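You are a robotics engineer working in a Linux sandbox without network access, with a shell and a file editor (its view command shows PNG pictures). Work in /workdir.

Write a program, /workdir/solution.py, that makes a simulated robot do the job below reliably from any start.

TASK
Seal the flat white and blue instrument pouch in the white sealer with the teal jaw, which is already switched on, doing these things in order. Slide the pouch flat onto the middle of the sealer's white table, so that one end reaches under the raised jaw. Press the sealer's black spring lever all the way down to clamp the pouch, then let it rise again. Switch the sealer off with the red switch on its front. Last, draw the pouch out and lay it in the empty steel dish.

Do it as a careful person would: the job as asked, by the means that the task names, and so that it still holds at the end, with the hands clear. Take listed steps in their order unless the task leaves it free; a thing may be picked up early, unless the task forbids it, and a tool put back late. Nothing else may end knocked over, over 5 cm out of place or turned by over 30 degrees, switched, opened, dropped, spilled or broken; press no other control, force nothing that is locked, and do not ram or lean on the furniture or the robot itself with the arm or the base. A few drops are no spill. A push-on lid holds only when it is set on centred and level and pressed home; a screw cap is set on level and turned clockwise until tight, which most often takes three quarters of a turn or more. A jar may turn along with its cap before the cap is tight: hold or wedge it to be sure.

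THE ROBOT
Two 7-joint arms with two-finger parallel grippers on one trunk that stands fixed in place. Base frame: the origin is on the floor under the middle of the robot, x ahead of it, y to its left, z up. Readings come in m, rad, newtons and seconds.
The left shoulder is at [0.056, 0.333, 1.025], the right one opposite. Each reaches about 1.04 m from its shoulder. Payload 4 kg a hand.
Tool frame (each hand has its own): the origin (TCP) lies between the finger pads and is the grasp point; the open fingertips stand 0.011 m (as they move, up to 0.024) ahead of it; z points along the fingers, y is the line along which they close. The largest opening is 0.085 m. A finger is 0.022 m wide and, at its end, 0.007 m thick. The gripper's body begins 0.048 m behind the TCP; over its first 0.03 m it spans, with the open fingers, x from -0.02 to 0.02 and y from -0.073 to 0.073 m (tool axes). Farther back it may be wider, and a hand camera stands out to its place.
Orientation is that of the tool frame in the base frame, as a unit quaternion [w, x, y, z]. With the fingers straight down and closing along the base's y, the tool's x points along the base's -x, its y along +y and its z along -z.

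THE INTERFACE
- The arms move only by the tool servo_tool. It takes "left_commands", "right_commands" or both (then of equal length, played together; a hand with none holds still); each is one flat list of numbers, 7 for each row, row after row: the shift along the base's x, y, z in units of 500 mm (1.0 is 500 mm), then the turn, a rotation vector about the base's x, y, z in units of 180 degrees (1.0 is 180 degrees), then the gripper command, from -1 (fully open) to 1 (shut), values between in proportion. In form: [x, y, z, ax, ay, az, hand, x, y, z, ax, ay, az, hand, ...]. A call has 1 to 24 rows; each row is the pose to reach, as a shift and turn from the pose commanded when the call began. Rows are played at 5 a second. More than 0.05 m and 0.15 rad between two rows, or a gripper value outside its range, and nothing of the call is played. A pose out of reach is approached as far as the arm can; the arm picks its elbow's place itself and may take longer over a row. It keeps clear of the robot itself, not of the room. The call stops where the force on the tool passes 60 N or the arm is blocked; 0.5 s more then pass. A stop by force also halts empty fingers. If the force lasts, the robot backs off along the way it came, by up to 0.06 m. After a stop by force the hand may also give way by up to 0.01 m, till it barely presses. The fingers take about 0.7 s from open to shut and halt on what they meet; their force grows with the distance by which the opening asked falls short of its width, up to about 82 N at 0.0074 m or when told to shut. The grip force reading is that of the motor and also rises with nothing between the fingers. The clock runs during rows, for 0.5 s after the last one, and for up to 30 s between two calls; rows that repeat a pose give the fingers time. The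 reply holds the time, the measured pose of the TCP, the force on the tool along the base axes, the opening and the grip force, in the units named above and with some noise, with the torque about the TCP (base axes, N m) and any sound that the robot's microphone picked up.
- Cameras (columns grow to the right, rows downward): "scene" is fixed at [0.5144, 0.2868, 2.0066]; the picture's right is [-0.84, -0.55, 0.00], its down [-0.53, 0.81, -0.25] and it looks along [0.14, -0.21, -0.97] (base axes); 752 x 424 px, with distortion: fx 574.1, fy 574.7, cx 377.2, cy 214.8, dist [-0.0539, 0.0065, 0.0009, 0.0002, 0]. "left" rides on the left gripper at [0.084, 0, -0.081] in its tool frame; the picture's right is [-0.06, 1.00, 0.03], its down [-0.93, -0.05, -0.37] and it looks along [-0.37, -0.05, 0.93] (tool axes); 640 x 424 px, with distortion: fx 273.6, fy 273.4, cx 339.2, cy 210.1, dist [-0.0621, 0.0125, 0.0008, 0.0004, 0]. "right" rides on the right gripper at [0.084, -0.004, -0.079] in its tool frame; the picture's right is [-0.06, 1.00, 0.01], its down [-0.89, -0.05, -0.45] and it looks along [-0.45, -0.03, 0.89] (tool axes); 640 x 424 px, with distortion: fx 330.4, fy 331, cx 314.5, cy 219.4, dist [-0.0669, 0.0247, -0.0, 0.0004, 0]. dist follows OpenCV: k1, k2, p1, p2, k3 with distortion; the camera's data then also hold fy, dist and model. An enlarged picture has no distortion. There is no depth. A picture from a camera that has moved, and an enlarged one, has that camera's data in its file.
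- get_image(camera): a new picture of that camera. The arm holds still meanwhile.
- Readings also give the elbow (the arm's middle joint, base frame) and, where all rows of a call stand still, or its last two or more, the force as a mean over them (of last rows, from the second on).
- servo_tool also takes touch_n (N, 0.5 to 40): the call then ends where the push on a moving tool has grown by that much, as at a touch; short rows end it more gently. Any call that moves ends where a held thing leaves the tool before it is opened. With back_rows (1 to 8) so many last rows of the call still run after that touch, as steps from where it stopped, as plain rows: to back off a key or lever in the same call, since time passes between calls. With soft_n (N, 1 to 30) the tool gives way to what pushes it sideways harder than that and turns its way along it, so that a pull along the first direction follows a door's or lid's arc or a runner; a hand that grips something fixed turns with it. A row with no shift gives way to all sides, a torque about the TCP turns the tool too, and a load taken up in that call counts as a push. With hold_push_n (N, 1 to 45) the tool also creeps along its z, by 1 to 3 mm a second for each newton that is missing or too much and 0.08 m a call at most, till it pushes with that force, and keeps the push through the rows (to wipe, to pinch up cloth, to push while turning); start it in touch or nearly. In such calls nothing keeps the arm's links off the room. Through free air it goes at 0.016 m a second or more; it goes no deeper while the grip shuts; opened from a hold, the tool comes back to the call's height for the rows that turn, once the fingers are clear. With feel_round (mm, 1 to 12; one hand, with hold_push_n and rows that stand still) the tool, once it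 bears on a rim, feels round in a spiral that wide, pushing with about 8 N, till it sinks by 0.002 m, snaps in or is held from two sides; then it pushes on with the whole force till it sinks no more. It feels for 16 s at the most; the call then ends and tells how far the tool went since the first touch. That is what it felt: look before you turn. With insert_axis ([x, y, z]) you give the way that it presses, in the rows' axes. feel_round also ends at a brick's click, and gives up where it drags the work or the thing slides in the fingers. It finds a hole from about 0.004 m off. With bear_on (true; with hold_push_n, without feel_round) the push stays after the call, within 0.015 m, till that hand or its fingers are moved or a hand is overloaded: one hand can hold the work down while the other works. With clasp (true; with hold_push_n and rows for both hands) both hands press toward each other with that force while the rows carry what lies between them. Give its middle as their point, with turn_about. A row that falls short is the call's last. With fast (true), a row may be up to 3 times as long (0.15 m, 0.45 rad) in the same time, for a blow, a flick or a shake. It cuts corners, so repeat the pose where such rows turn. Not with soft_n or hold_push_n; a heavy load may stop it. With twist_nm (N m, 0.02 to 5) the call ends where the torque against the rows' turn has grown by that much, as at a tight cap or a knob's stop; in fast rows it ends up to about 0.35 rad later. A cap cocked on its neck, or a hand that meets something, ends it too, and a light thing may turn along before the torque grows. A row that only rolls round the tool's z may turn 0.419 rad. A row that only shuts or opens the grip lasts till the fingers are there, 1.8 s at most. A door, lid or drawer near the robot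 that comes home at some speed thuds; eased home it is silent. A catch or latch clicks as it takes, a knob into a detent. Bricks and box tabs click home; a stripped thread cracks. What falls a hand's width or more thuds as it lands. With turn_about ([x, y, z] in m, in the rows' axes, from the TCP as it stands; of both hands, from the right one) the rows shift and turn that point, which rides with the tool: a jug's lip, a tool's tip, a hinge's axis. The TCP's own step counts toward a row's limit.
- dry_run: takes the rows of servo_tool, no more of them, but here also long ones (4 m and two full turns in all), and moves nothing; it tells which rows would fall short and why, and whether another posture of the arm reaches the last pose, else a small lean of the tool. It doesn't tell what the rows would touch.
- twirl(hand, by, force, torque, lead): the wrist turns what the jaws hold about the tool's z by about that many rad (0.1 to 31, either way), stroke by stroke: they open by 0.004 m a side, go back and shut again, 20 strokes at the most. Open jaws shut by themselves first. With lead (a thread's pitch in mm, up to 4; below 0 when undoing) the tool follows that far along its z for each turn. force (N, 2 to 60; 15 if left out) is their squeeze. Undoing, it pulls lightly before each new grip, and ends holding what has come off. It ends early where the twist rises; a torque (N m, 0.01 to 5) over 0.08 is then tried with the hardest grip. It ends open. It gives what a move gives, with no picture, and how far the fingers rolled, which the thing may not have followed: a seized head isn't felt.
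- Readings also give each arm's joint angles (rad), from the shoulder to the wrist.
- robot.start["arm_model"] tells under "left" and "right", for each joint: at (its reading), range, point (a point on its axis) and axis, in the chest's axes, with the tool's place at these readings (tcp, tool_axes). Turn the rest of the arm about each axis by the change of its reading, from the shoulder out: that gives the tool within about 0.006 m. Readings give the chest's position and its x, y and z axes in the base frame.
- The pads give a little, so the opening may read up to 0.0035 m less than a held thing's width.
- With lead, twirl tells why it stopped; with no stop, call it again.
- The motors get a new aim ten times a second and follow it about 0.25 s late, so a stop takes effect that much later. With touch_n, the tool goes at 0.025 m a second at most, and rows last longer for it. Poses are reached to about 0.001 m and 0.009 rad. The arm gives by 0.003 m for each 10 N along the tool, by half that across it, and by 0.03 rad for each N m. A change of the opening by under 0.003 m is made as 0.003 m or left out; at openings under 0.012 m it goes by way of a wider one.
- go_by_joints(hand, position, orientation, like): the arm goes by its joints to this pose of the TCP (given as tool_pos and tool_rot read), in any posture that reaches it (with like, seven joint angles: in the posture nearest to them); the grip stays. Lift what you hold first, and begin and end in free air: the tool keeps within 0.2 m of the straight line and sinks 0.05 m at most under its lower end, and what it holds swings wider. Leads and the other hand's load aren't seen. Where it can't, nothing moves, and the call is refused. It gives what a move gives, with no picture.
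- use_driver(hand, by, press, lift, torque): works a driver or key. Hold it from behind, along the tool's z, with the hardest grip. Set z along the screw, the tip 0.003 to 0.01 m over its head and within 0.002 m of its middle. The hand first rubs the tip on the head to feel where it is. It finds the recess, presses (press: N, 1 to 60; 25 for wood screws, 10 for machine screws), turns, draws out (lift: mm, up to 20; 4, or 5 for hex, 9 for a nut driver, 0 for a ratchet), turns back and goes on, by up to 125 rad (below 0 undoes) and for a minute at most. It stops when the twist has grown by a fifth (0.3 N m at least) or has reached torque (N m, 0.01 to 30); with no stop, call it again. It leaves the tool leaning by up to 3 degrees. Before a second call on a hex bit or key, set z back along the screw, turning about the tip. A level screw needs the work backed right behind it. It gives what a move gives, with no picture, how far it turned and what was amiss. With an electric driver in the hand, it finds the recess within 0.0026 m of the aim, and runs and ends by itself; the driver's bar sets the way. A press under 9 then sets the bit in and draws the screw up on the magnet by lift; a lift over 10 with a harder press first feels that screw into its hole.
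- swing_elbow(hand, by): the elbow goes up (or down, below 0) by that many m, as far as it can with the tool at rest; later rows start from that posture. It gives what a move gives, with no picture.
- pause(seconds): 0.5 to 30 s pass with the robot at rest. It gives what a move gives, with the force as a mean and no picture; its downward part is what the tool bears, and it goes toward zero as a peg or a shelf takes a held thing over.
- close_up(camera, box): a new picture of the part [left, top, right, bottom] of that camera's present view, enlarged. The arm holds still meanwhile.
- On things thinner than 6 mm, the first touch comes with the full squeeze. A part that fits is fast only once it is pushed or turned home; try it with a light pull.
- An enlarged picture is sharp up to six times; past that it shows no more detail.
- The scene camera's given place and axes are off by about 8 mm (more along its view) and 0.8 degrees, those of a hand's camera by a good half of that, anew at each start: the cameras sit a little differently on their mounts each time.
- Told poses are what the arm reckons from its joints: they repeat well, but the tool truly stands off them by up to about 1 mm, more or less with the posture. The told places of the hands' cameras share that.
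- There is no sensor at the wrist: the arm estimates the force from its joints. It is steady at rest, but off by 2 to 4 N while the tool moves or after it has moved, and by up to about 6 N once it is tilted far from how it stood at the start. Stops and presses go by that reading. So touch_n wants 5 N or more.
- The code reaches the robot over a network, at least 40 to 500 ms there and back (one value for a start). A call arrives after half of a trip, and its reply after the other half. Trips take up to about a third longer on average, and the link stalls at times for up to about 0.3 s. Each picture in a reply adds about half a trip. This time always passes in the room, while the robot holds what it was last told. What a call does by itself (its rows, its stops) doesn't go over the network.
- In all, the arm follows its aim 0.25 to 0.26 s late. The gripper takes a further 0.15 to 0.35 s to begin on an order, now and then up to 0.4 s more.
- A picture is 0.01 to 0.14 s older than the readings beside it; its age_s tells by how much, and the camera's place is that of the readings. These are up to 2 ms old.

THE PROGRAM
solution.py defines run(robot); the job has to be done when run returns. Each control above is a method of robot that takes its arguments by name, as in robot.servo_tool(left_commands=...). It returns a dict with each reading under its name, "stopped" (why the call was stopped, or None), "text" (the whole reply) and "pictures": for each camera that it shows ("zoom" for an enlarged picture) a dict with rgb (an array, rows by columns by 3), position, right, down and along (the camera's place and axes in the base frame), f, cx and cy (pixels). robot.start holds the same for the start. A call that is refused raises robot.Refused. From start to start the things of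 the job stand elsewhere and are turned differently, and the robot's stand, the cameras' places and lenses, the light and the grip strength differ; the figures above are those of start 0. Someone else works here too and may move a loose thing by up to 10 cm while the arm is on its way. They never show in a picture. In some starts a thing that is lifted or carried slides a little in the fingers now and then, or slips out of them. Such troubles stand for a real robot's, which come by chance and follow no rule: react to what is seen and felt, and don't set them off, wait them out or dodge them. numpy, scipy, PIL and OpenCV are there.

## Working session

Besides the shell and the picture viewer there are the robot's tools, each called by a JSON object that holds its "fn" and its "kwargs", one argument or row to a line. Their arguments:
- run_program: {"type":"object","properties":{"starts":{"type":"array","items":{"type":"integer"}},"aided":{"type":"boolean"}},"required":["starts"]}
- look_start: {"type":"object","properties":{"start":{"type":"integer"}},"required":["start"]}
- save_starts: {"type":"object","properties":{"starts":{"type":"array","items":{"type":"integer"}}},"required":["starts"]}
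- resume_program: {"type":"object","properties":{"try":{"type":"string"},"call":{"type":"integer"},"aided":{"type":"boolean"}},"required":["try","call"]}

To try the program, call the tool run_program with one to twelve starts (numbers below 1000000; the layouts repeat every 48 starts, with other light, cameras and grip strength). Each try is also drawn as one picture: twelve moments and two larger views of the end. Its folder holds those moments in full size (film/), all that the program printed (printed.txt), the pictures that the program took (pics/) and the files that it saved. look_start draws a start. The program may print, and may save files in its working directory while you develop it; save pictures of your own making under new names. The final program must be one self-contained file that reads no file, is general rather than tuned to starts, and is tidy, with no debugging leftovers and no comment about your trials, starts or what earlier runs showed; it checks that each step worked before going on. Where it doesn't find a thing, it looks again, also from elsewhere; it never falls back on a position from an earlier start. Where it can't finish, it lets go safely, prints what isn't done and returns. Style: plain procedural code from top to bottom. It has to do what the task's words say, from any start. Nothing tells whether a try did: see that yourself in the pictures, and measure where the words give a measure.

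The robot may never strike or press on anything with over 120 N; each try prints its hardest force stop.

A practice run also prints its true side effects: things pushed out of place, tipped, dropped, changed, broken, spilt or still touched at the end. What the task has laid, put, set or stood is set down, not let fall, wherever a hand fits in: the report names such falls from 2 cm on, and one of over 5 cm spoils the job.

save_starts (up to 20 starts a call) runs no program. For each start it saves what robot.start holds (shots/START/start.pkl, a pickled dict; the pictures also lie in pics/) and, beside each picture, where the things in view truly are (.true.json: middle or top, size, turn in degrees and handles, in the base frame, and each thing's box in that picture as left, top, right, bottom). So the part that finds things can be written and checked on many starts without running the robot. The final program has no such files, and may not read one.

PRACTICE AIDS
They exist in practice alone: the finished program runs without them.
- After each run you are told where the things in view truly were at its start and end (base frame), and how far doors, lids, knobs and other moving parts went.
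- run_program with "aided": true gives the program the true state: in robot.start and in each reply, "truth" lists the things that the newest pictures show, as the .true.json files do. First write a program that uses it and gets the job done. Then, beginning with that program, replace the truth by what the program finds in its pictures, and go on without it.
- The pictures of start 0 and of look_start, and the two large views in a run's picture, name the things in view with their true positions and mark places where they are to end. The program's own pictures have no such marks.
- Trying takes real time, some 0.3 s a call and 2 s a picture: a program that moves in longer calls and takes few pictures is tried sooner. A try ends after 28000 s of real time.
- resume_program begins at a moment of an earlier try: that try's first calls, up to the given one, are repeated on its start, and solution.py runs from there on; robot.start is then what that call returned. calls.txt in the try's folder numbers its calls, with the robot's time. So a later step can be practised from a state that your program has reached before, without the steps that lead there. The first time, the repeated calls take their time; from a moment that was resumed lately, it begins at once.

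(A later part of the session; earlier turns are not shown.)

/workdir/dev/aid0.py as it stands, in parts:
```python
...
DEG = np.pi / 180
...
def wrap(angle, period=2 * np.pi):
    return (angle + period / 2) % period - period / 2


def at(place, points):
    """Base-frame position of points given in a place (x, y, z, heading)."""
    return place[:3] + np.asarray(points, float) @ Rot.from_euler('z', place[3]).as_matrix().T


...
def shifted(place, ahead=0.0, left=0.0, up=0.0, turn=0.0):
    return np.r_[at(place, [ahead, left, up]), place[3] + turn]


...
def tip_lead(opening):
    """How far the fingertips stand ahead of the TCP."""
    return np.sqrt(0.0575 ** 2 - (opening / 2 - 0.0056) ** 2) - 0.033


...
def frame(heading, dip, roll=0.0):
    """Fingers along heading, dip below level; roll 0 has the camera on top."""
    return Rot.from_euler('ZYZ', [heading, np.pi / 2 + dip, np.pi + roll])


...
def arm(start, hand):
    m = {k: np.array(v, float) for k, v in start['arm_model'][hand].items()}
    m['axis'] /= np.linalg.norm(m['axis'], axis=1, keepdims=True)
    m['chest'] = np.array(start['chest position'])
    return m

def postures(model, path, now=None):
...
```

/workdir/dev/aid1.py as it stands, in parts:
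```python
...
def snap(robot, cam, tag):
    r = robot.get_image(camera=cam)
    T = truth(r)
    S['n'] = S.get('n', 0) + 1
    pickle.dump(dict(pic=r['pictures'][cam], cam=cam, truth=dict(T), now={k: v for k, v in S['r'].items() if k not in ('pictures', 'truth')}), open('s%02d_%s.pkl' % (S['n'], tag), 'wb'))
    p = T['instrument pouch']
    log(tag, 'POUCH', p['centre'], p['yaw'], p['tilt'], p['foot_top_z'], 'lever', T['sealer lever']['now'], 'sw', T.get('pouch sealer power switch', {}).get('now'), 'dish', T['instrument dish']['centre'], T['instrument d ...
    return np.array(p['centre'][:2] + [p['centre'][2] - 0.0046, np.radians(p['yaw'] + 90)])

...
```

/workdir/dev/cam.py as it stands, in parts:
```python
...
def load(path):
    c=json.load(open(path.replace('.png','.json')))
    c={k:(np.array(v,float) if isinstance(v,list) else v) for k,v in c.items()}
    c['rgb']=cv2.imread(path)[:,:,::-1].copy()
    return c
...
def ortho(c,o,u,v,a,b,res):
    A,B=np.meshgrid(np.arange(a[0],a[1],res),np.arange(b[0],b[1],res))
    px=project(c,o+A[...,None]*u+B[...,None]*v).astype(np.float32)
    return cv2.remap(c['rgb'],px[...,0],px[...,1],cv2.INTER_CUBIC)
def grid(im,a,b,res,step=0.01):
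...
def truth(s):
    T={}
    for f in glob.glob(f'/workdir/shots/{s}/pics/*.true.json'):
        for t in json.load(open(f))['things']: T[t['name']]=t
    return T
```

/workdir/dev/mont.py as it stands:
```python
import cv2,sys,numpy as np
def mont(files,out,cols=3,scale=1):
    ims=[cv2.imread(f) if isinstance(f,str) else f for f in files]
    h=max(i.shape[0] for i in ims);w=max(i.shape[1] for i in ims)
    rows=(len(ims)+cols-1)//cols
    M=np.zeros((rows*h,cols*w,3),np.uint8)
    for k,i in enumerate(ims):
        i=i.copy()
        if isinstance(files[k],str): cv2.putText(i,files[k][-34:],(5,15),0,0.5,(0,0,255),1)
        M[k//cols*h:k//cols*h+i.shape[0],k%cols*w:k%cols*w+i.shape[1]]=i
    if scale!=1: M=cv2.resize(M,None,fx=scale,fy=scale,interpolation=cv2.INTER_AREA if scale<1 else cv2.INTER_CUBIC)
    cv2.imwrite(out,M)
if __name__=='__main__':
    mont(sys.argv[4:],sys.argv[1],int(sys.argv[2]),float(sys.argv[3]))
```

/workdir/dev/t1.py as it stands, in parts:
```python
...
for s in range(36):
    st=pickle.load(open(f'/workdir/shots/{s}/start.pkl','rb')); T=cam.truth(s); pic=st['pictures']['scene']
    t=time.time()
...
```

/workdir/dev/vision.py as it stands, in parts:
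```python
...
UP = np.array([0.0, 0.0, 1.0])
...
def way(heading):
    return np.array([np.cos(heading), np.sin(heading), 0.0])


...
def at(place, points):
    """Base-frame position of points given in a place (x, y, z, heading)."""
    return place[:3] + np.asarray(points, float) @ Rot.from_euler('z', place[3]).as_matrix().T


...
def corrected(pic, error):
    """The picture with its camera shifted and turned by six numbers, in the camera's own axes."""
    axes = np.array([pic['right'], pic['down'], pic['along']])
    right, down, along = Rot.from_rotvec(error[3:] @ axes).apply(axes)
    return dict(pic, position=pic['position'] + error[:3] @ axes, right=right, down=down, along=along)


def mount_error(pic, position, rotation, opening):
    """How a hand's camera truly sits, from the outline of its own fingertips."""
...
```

View /workdir/view/a.png

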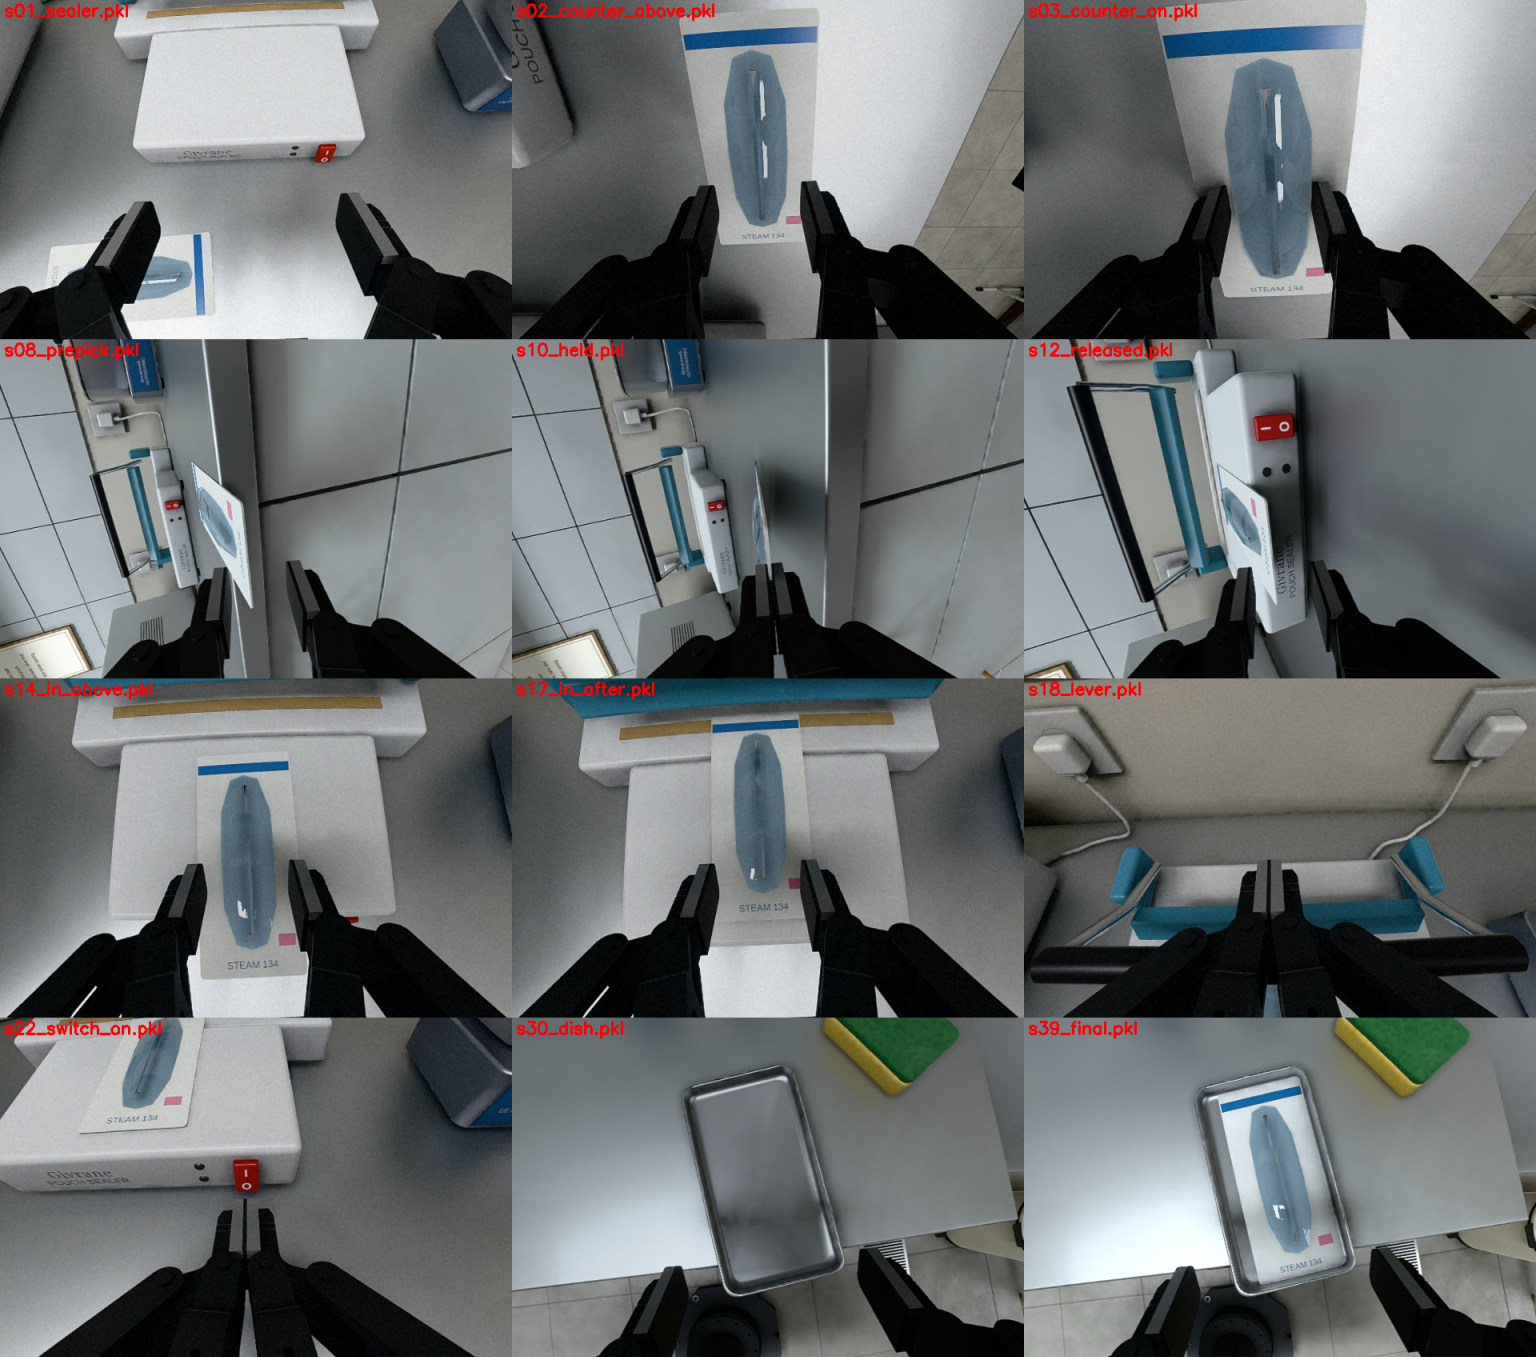

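```bash
cd /workdir && cut -c1-260 runs/008_start3/printed.txt; tail -32 solution.py; python3 - <<'E'
import sys; sys.path.insert(0,'dev')
import cam
T=cam.truth(0)
for k,v in T.items(): print(k,{a:b for a,b in v.items() if a not in('name','box')})
E
```

```text
0 meas -0.1 r 0.1383 true -0.0 [2.4, -0.4, -0.3] None 0.227
4 meas 1.8 r 0.1391 true 1.0 [7.2, 1.5, 3.1] None 0.185
8 meas 6.4 r 0.1401 true 5.6 [7.6, 1.0, 6.2] None 0.15
16 meas 13.3 r 0.1415 true 12.6 [4.1, 2.2, 13.5] None 0.082
20 meas 18.4 r 0.1409 true 17.7 [1.2, 2.3, 17.7] None 0.052
22 meas 21.4 r 0.1381 true 20.7 [3.3, 1.8, 17.2] None 0.035
24 meas 23.9 r 0.1384 true 23.1 [3.5, 1.7, 18.7] None 0.012
26 meas 25.4 r 0.1385 true 24.7 [1.4, 1.6, 20.0] None -0.005
28 meas 27.5 r 0.1380 true 26.7 [2.7, 0.9, 21.1] thud -0.009
30 meas 28.7 r 0.1383 true 28.0 [3.3, 0.3, 23.6] None -0.047
32 meas 21.3 r 0.1365 true 20.2 [11.1, 1.7, 13.1] None -0.054
    d = 20 * DEG
    return [prop_pose(shifted(P, -0.05), 0, d, 0.03, side, lift=0.10), prop_pose(shifted(P, -0.04), 0, d, 0.03, side, lift=-0.006), prop_pose(P, 0, d, 0.03, side, lift=-0.006)] + [prop_pose(P, a * DEG, d, 0.03, side) for a in (0, 4, 8, 12, 14.9)]

def pick(robot, h, P, side, rest):
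    path = pick_path(P, side)
    move(robot, h, [pose(h)], grip=gcmd(0.03))
    goj(robot, h, path + rest)
    move(robot, h, path[1:2], step=0.025); show('pre', h)
    snap(robot, h, 'prepick')
    move(robot, h, path[2:], step=0.01, touch_n=8); show('under', h)
    snap(robot, h, 'propped')
    move(robot, h, [pose(h)], grip=1, hold=2); show('shut', h)
    snap(robot, h, 'held')


def run(robot):
    keep(robot.pause(seconds=0.5)); S['keys'] = set(S['r'])
    SL = np.array([0.861, 0.229, 0.916, 3 * DEG]); h = 'left'
    def lever(a):
        bar = np.array([0.14, 0, 0.03]) + Rot.from_euler('y', -a * DEG).apply([-0.105, 0, 0.09])
        return holding(at(SL, bar), [-0.022, 0, 0.005], frame(SL[3], 30 * DEG))
    p, R = lever(-8)
    if S['r']['clock'] < 20:
        goj(robot, h, [(np.array([0.5, 0.22, 1.1]), frame(0, 60 * DEG)), (p, R)])
    move(robot, h, [(p, R)], grip=1)
    for a in (0, 4, 8, 16, 20, 22, 24, 26, 28, 30, 32):
        move(robot, h, [lever(a)], step=0.004, hold=2)
        r = S['r']; T = truth(robot.get_image(camera='left'))
        b = within(SL, pose(h)[0] + pose(h)[1].apply([-0.022, 0, 0.005])) - [0.14, 0, 0.03]
        print(a, 'meas %.1f r %.4f' % (40.6 - np.degrees(np.arctan2(b[2], -b[0])), np.hypot(b[0], b[2])), 'true', T['sealer lever']['now'], r['left_ft_force'], r.get('heard'), r['left_joint angles'][5])
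        if np.linalg.norm(r['left_ft_force']) > 42: break
    move(robot, h, [lever(a) for a in range(20, -9, -4)], step=0.01)
instrument pouch {'centre': [0.515, 0.252, 0.864], 'size': [0.075, 0.17, 0.009], 'yaw': -170.0, 'tilt': 0, 'foot_top_z': [0.859, 0.868]}
sealer table {'top': [0.842, 0.283, 0.909], 'size': [0.2, 0.2], 'yaw': -88.0}
sealer lever {'centre': [0.903, 0.285, 0.985], 'handles': [[0.877, 0.284, 1.029]], 'moves': 'turns', 'axis': [0.03, -1.0, 0.0], 'pivot': [0.982, 0.287, 0.939], 'now': -0.0, 'shut_open': [0.0, 28.0]}
pouch sealer power switch {'centre': [0.736, 0.205, 0.888], 'handles': [[0.732, 0.205, 0.889]], 'moves': 'turns', 'axis': [-0.03, 1.0, 0.0], 'pivot': [0.737, 0.205, 0.887], 'now': 12.0, 'shut_open': [-12.0, 12.0]}
instrument dish {'centre': [0.586, -0.22, 0.867], 'size': [0.18, 0.1, 0.016], 'yaw': 100.0, 'tilt': 0, 'foot_top_z': [0.859, 0.875]}
autoclave start button {'centre': [0.57, 0.562, 1.029], 'handles': [[0.567, 0.562, 1.029]], 'moves': 'slides', 'axis': [1.0, 0.09, 0.0], 'now': -0.0, 'shut_open': [0.0, 0.003]}
autoclave power switch {'centre': [0.565, 0.612, 1.029], 'handles': [[0.561, 0.612, 1.028]], 'moves': 'turns', 'axis': [-0.09, 1.0, 0.0], 'pivot': [0.566, 0.612, 1.029], 'now': -12.0, 'shut_open': [-12.0, 12.0]}
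autoclave vent valve {'centre': [0.561, 0.586, 0.944], 'handles': [[0.559, 0.586, 0.944]], 'moves': 'turns', 'axis': [1.0, 0.09, 0.0], 'pivot': [0.571, 0.587, 0.944], 'now': 0.0, 'shut_open': [0.0, 90.0]}
```

```bash
cd /workdir/dev && cat > lay.py <<'E'
from vision import *
import cam,pickle
from mont import mont
ims=[]
for s in range(36):
    st=pickle.load(open(f'/workdir/shots/{s}/start.pkl','rb')); pic=st['pictures']['scene']
    im=cam.ortho(pic,np.array([0,0,0.86]),np.array([0,-1.,0]),np.array([-1.,0,0]),(-0.65,0.6),(-1.1,-0.35),0.004)[:,:,::-1].copy()
    cv2.putText(im,str(s)+' '+str(pic['position'].round(2).tolist()),(5,180),0,0.5,(0,255,255),1)
    ims.append(im)
mont(ims,'/workdir/view/a.png',6)
E
python3 lay.py
```

```text
(no output)
```

View /workdir/view/a.png

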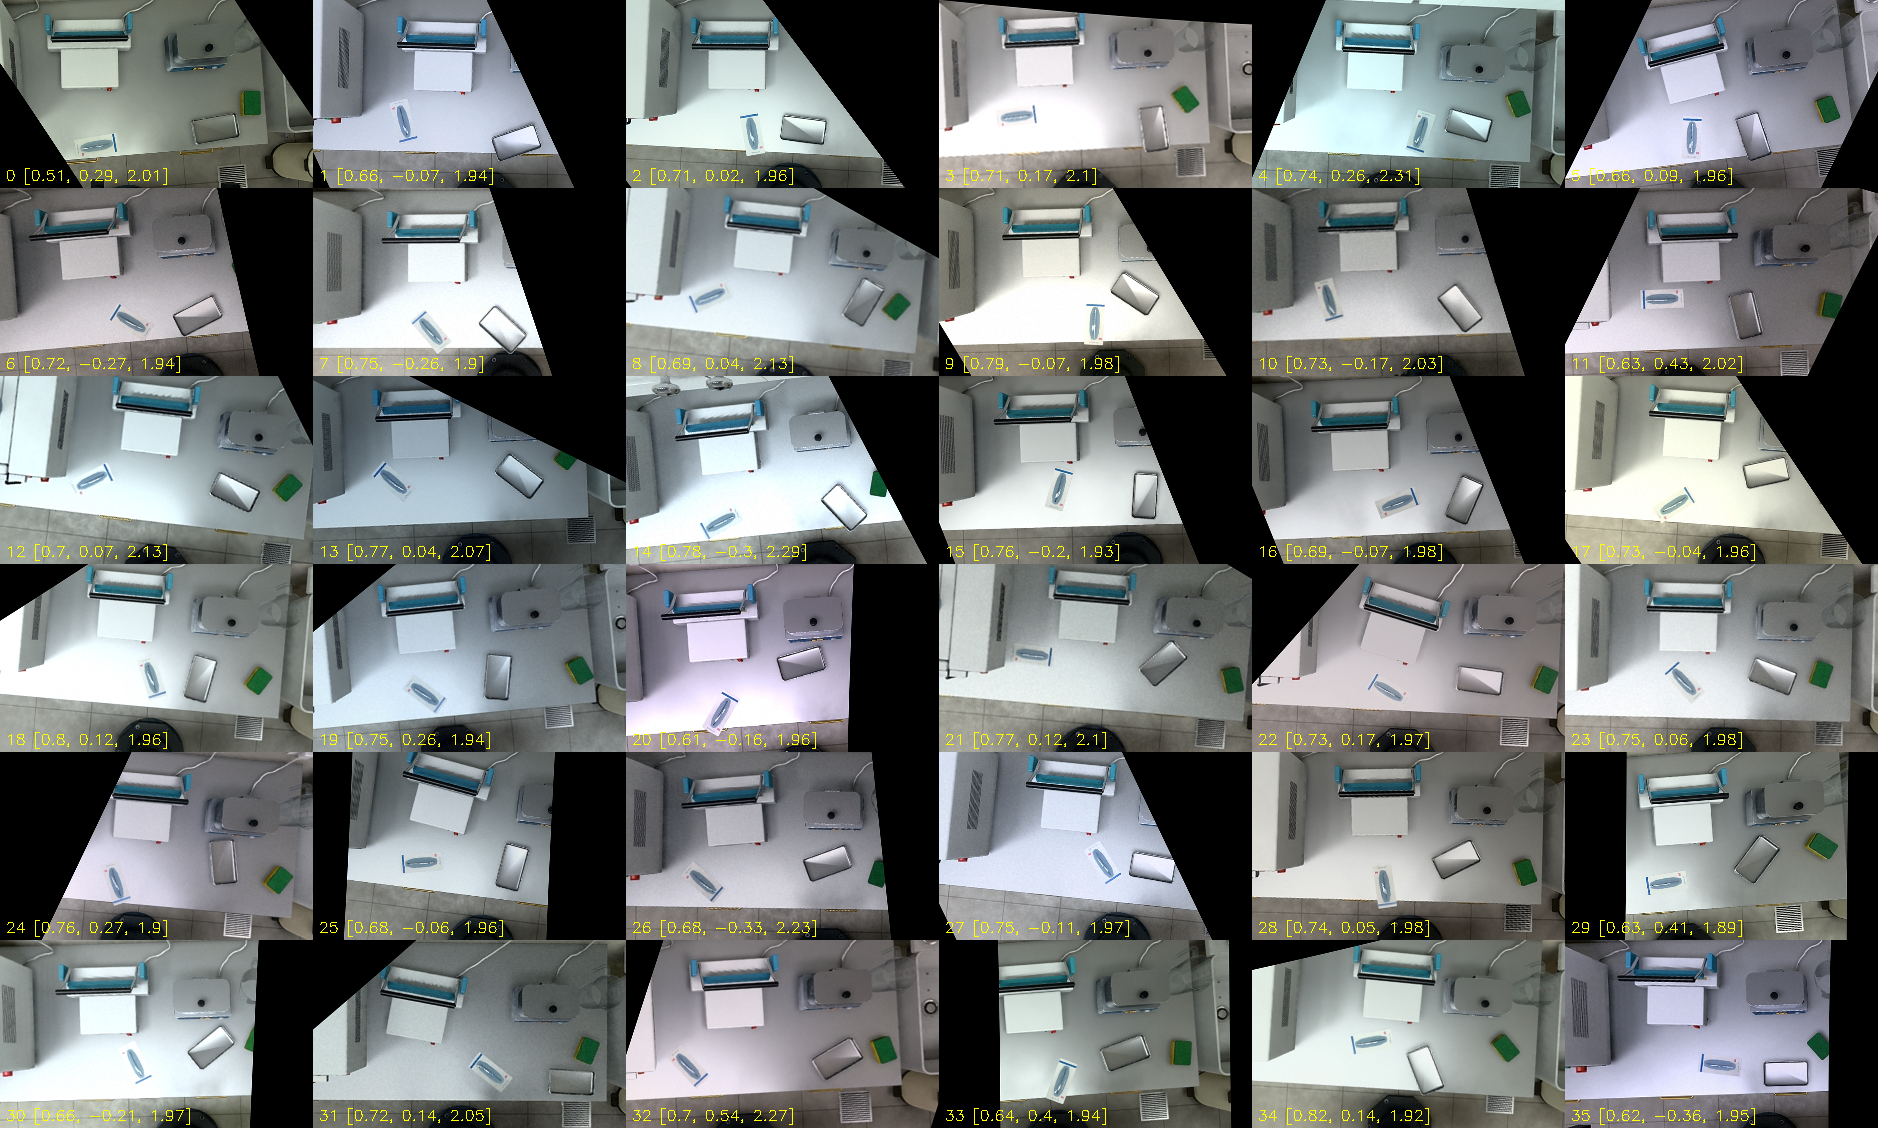

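```bash
cd /workdir/dev && cat > f1.py <<'E'
exec(open('aid0.py').read())
import cam,pickle,sys
def facing(P, heading): return np.r_[P[:3], heading + wrap(P[3] - heading, np.pi)]
def prop_pose(P, slope, dip, w, side, depth=0.017, lift=0.0):
    near = at(P, [0.085 - 0.17 * np.cos(slope), 0, 0.17 * np.sin(slope) + lift])
    R = frame(P[3], dip, side * np.pi / 2)
    return near + frame(P[3], dip).apply([w / 2, 0, depth - tip_lead(w)]), R
st=pickle.load(open('/workdir/shots/0/start.pkl','rb')); m=arm(st,'right')
SL=np.array([.86,.2,.91,0]); G=shifted(SL,-.06); d=20*DEG
for (x,y) in ((.52,-.1),(.52,-.25),(.52,-.4),(.62,-.1),(.62,-.25),(.62,-.4),(.73,-.1),(.73,-.3)):
  print(x,y,end=': ')
  for hd in (-120,-90,-60,-30,0,30,60,90):
    o=''
    for e in (30,45,60,70):
        D=np.array([x,y,.864,hd*DEG]); e1=max(e,50)*DEG; e*=DEG
        V=np.array([.62,(y+.2)/2,.91,D[3]/2])
        path=[prop_pose(shifted(G,-.04),0,d,.03,1),prop_pose(G,d,d,0,1),prop_pose(V,(d+e)/2,(d+e)/2,0,1),prop_pose(D,e,e,0,1,lift=.05),prop_pose(D,e,e,0,1),prop_pose(D,10*DEG,e1,.06,1)]
        r=postures(m,path)
        o+=str(min(9,int(max(s for s,_,_ in r)*10))) if r else '-'
    print(hd,o,end=' | ')
  print()
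E
time python3 f1.py
```

```text
0.52 -0.1: -120 ---- | -90 --12 | -60 4444 | -30 5555 | 0 1345 | 30 -134 | 60 1344 | 90 3455 | 
0.52 -0.25: -120 --11 | -90 2333 | -60 5555 | -30 2345 | 0 -023 | 30 -124 | 60 1353 | 90 2445 | 
0.52 -0.4: -120 0122 | -90 5554 | -60 4455 | -30 -124 | 0 -023 | 30 -234 | 60 1245 | 90 2355 | 
0.62 -0.1: -120 ---- | -90 ---- | -60 4433 | -30 5555 | 0 3555 | 30 1434 | 60 2454 | 90 2454 | 
0.62 -0.25: -120 ---0 | -90 1222 | -60 5555 | -30 4555 | 0 0345 | 30 1344 | 60 1353 | 90 2444 | 
0.62 -0.4: -120 --01 | -90 4444 | -60 5555 | -30 1455 | 0 0345 | 30 0244 | 60 1245 | 90 1233 | 
0.73 -0.1: -120 ---- | -90 ---- | -60 0--- | -30 555- | 0 5553 | 30 3543 | 60 344- | 90 23-- | 
0.73 -0.3: -120 ---- | -90 ---- | -60 5552 | -30 5555 | 0 3455 | 30 1344 | 60 1342 | 90 ---- | 
real	0m26.074s
user	0m26.215s
sys	0m0.032s
```

```bash
cd /workdir/dev && cat > m4.py <<'E'
from vision import *
import cam,pickle,glob
from mont import mont
d='/workdir/runs/007_start3'
L=lambda n: pickle.load(open(glob.glob(f'{d}/s{n:02d}_*')[0],'rb'))
def err(s):
    h=s['cam'];n=s['now']
    return mount_error(s['pic'],np.array(n[h+'_tool_pos']),Rot.from_quat(np.roll(n[h+'_tool_rot'],-1)),n[h+'_opening'])
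ER={'left':err(L(1))[0],'right':err(L(30))[0]}
def C(n): s=L(n); return corrected(s['pic'],ER[s['cam']]),s['truth']
ims=[]
a=(-.10,.10);b=(-.06,.06);r=0.00025
for n in (30,39):
    c,T=C(n);p=T['instrument dish'];y=p['yaw']*DEG
    ims.append(cam.grid(cam.ortho(c,np.array(p['centre'][:2]+[p['foot_top_z'][1]]),way(y),way(y+np.pi/2),a,b,r),a,b,r))
a=(-.16,.16);b=(-.125,.105);r=0.0004
for n in (1,14):
    c,T=C(n);p=T['sealer table'];y=(p['yaw']+90)*DEG
    ims.append(cam.grid(cam.ortho(c,np.array(p['top']),way(y+np.pi/2),way(y),a,b,r),a,b,r))
a=(-.095,-.05);b=(-.05,.0);r=0.00012
row=[]
for n in (1,22,25,24):
    c,T=C(n)
    row.append(cam.grid(cam.ortho(c,np.array(p['top'])-0.1126*way(y),way(y+np.pi/2),UP,a,b,r),a,b,r))
ims+= [np.hstack(row[:2]),np.hstack(row[2:])]
mont(ims,'/workdir/view/a.png',2)
E
python3 m4.py
```

```text
(no output)
```

View /workdir/view/a.png

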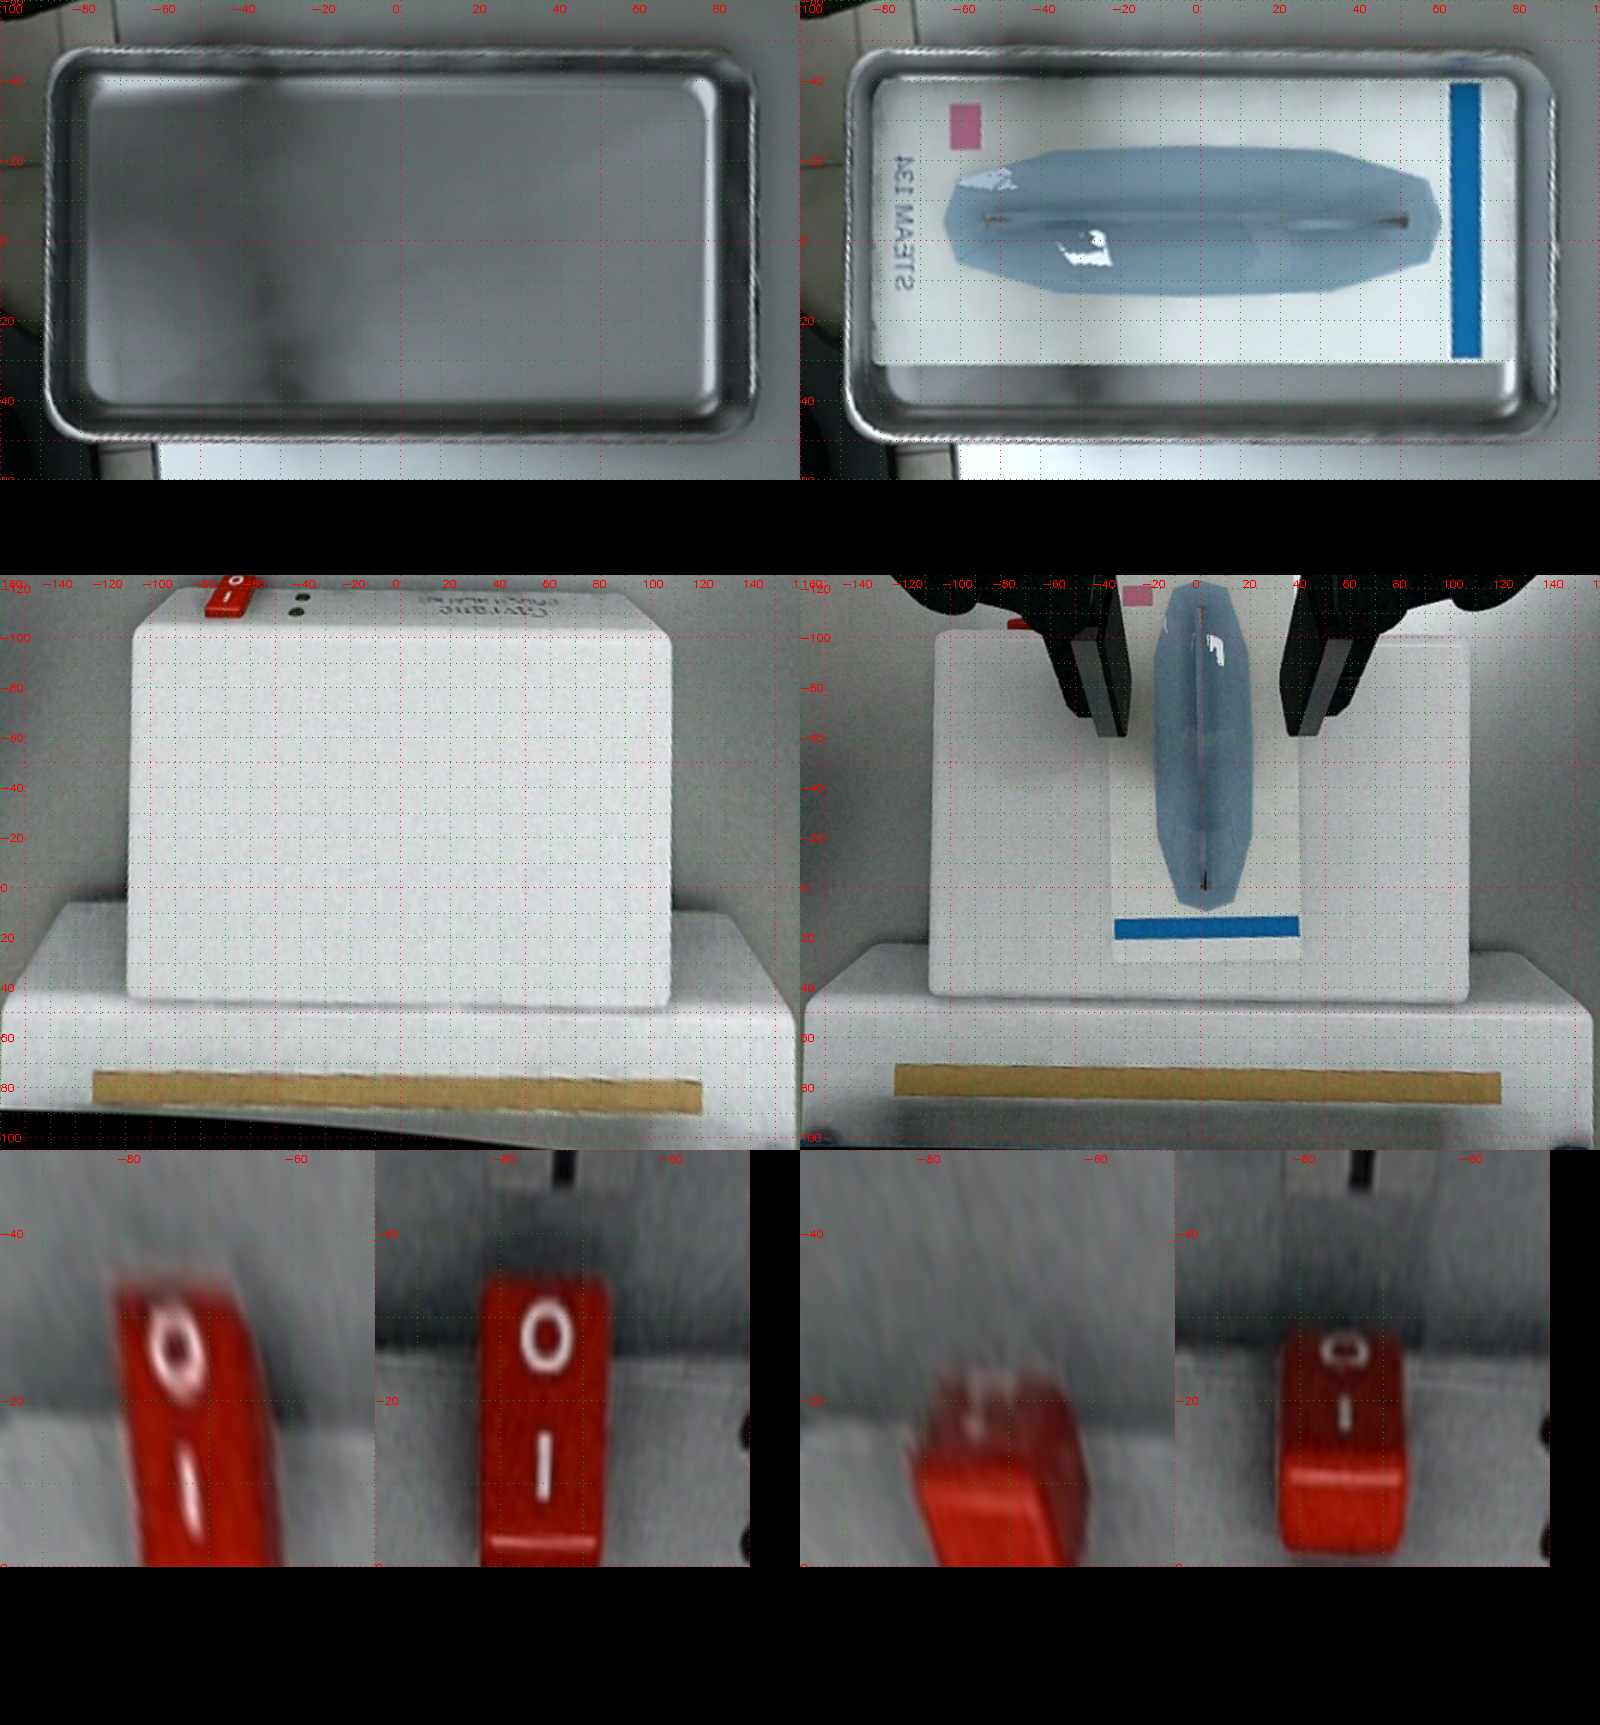

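```bash
cd /workdir && ls runs/007_start3/pics | head -12; ls runs/007_start3/pics | wc -l; cat runs/007_start3/pics/$(ls runs/007_start3/pics | grep json | sed -n 6p); head -12 runs/007_start3/calls.txt; df -h /workdir | tail -1; du -sh runs
cat > solution.py <<'E'
def run(robot):
    print(robot.dry_run(left_commands=[0.2, 0, -0.2, 0, 0, 0, -1, 0.3, 0, -0.4, 0, 0, 0.2, -1]))
    print(robot.dry_run(left_commands=[0.2, 0, -0.2, 0, 0, 0, -1, 1.6, 0, -0.4, 0, 0, 0.2, -1]))
    print(robot.dry_run(left_commands=[0.0, -0.65, 0, 0, 0, 0, -1]))
    r = robot.servo_tool(left_commands=[0, 0, 0, 0, 0, 0, 1])
    print(r['text'])
E
```

```text
000_left.json
000_left.png
000_right.json
000_right.png
000_scene.json
000_scene.png
004_left.json
004_left.png
010_left.json
010_left.png
013_left.json
013_left.png
84
{"position": [0.6415, 0.2677, 0.9652], "right": [-0.9969, -0.0775, 0.0145], "down": [-0.0604, 0.8697, 0.4897], "along": [-0.0505, 0.4873, -0.8717], "f": 302.9, "cx": 312.2, "cy": 209.6, "fy": 303.4, "dist": [-0.0995, 0.0304, 0.0007, 0.0004, 0], "model": "radial", "age_s": 0.023}1 7.5 s go_by_joints
2 9.8 s servo_tool
3 10.2 s get_image
4 18.8 s go_by_joints
5 23.0 s servo_tool
6 24.2 s servo_tool
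7 24.6 s get_image
8 26.0 s servo_tool
9 28.2 s servo_tool
10 28.5 s get_image
11 33.7 s servo_tool
12 35.3 s servo_tool
/dev/vda        252G  1.7G   80G   2% /
140M	runs
```

{"fn": "run_program", "kwargs": {
  "starts": [0],
  "aided": true
}}

```text
start 0: the program ran to its end; ended at 3 s after 4 calls; force stops 0; side effects: sealer bar was not taken as far as it goes; picture: runs/009_start0/film.png
truly, at the start (base frame, m): instrument pouch middle [0.515, 0.252, 0.864], turned -170.0 degrees; sealer table top [0.842, 0.283, 0.909], turned -88.0 degrees; sealer lever middle [0.903, 0.285, 0.985], turned to -0.0 degrees (shut 0.0, open 28.0); pouch sealer power switch middle [0.736, 0.205, 0.888], turned to 12.0 degrees (shut -12.0, open 12.0); instrument dish middle [0.586, -0.22, 0.867], turned 100.0 degrees; autoclave start button middle [0.57, 0.562, 1.029], slid to -0.0 (shut 0.0, open 0.003); autoclave power switch middle [0.565, 0.612, 1.029], turned to -12.0 degrees (shut -12.0, open 12.0); autoclave vent valve middle [0.561, 0.586, 0.944], turned to 0.0 degrees (shut 0.0, open 90.0)
truly, at the end (base frame, m): instrument pouch middle [0.515, 0.252, 0.864], turned -170.0 degrees; sealer table top [0.842, 0.283, 0.909], turned -88.0 degrees; sealer lever middle [0.903, 0.285, 0.985], turned to -0.0 degrees (shut 0.0, open 28.0); pouch sealer power switch middle [0.736, 0.205, 0.888], turned to 12.0 degrees (shut -12.0, open 12.0); instrument dish middle [0.586, -0.22, 0.867], turned 100.0 degrees; autoclave start button middle [0.57, 0.562, 1.029], slid to -0.0 (shut 0.0, open 0.003); autoclave power switch middle [0.565, 0.612, 1.029], turned to -12.0 degrees (shut -12.0, open 12.0); autoclave vent valve middle [0.561, 0.586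, 0.944], turned to 0.0 degrees (shut 0.0, open 90.0)
truly, parts that move: sealer lever turns from 0 (shut) to 28 (open) degrees: -0 at the start, -0 to -0 on the way, -0 at the end; pouch sealer power switch turns from -12 (shut) to 12 (open) degrees: 12 at the start, 12 to 12 on the way, 12 at the end; autoclave start button slides from 0 (shut) to 3 (open) mm: -0 at the start, -0 to -0 on the way, -0 at the end; autoclave power switch turns from -12 (shut) to 12 (open) degrees: -12 at the start, -12 to -12 on the way, -12 at the end; autoclave vent valve turns from 0 (shut) to 90 (open) degrees: 0 at the start, 0 to 0 on the way, 0 at the end
ld meet the other arm; short by 0.09 m and 0.0 rad; no clear posture reaches the last pose from here; it does with the tool turned by [-0.524, 0.0, 0.0] rad about the base axes)', 'truth': [{'name': 'instrument pouch', 'centre': [0.515, 0.252, 0.864], 'size': [0.075, 0.17, 0.009], 'yaw': -170.0, 'tilt': 0, 'foot_top_z': [0.859, 0.868]}, {'name': 'sealer table', 'top': [0.842, 0.283, 0.909], 'size': [0.2, 0.2], 'yaw': -88.0}, {'name': 'sealer lever', 'centre': [0.903, 0.285, 0.985], 'handles': [[0.877, 0.284, 1.029]], 'moves': 'turns', 'axis': [0.03, -1.0, 0.0], 'pivot': [0.982, 0.287, 0.939], 'now': -0.0, 'shut_open': [0.0, 28.0]}, {'name': 'pouch sealer power switch', 'centre': [0.736, 0.205, 0.888], 'handles': [[0.732, 0.205, 0.889]], 'moves': 'turns', 'axis': [-0.03, 1.0, 0.0], 'pivot': [0.737, 0.205, 0.887], 'now': 12.0, 'shut_open': [-12.0, 12.0]}, {'name': 'instrument dish', 'centre': [0.586, -0.22, 0.867], 'size': [0.18, 0.1, 0.016], 'yaw': 100.0, 'tilt': 0, 'foot_top_z': [0.859, 0.875]}, {'name': 'autoclave start button', 'centre': [0.57, 0.562, 1.029], 'handles': [[0.567, 0.562, 1.029]], 'moves': 'slides', 'axis': [1.0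, 0.09, 0.0], 'now': -0.0, 'shut_open': [0.0, 0.003]}, {'name': 'autoclave power switch', 'centre': [0.565, 0.612, 1.029], 'handles': [[0.561, 0.612, 1.028]], 'moves': 'turns', 'axis': [-0.09, 1.0, 0.0], 'pivot': [0.566, 0.612, 1.029], 'now': -12.0, 'shut_open': [-12.0, 12.0]}, {'name': 'autoclave vent valve', 'centre': [0.561, 0.586, 0.944], 'handles': [[0.559, 0.586, 0.944]], 'moves': 'turns', 'axis': [1.0, 0.09, 0.0], 'pivot': [0.571, 0.587, 0.944], 'now': 0.0, 'shut_open': [0.0, 90.0]}], 'pictures': {}}
clock: 2.4
left_tool_pos: [0.377, 0.2632, 1.1844]
left_tool_rot: [0.0, 0.0, 1.0, 0.0]
left_ft_force: [0.0, 0.0, 0.0]
left_mean force: [0.02, -0.02, 0.0]
left_torque: [0.01, 0.0, 0.0]
left_opening: 0.0
left_gripper_force: 63.2
left_joint angles: [-0.922, 0.379, -1.674, 1.358, 0.387, 1.806, 2.477]
left_elbow: [0.1409, 0.4571, 1.4181]
right_tool_pos: [0.3693, -0.0714, 1.1846]
right_tool_rot: [0.0, 0.0, 1.0, 0.0]
right_ft_force: [0.1, 0.1, 0.1]
right_mean force: [0.16, 0.09, 0.11]
right_torque: [-0.04, 0.05, 0.02]
right_opening: 0.0852
right_gripper_force: 0.0
right_joint angles: [0.641, 0.229, -0.073, 1.154, 0.017, 1.759, 2.433]
right_elbow: [0.1389, -0.2782, 1.4348]
left joints allow a turn about the tool's z of: [1.047, -5.934]
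chest position: [0.0001, 0.0001, 1.0248]
chest axes: [[1.0, 0.0, 0.0], [0.0, 1.0, 0.0], [0.0, 0.0, 1.0]]
```

```bash
cd /workdir && head -3 runs/009_start0/printed.txt | sed "s/'truth.*//"
```

```text
{'stopped': None, 'text': 'every row is in reach', 'every row is in reach': '', 
{'stopped': None, 'text': 'left hand would fall short: row 2 (row 2: joint 4, 6 at its end (1 is at the shoulder); short by 0.47 m and 0.419 rad; no clear posture reaches the last pose from here)', 'left hand would fall short': 'row 2 (row 2: joint 4, 6 at its end (1 is at the shoulder); short by 0.47 m and 0.419 rad; no clear posture reaches the last pose from here)', 
{'stopped': None, 'text': 'left hand would fall short: row 1 (row 1: the arm would meet the other arm; short by 0.09 m and 0.0 rad; no clear posture reaches the last pose from here; it does with the tool turned by [-0.524, 0.0, 0.0] rad about the base axes)', 'left hand would fall short': 'row 1 (row 1: the arm would meet the other arm; short by 0.09 m and 0.0 rad; no clear posture reaches the last pose from here; it does with the tool turned by [-0.524, 0.0, 0.0] rad about the base axes)', 
```

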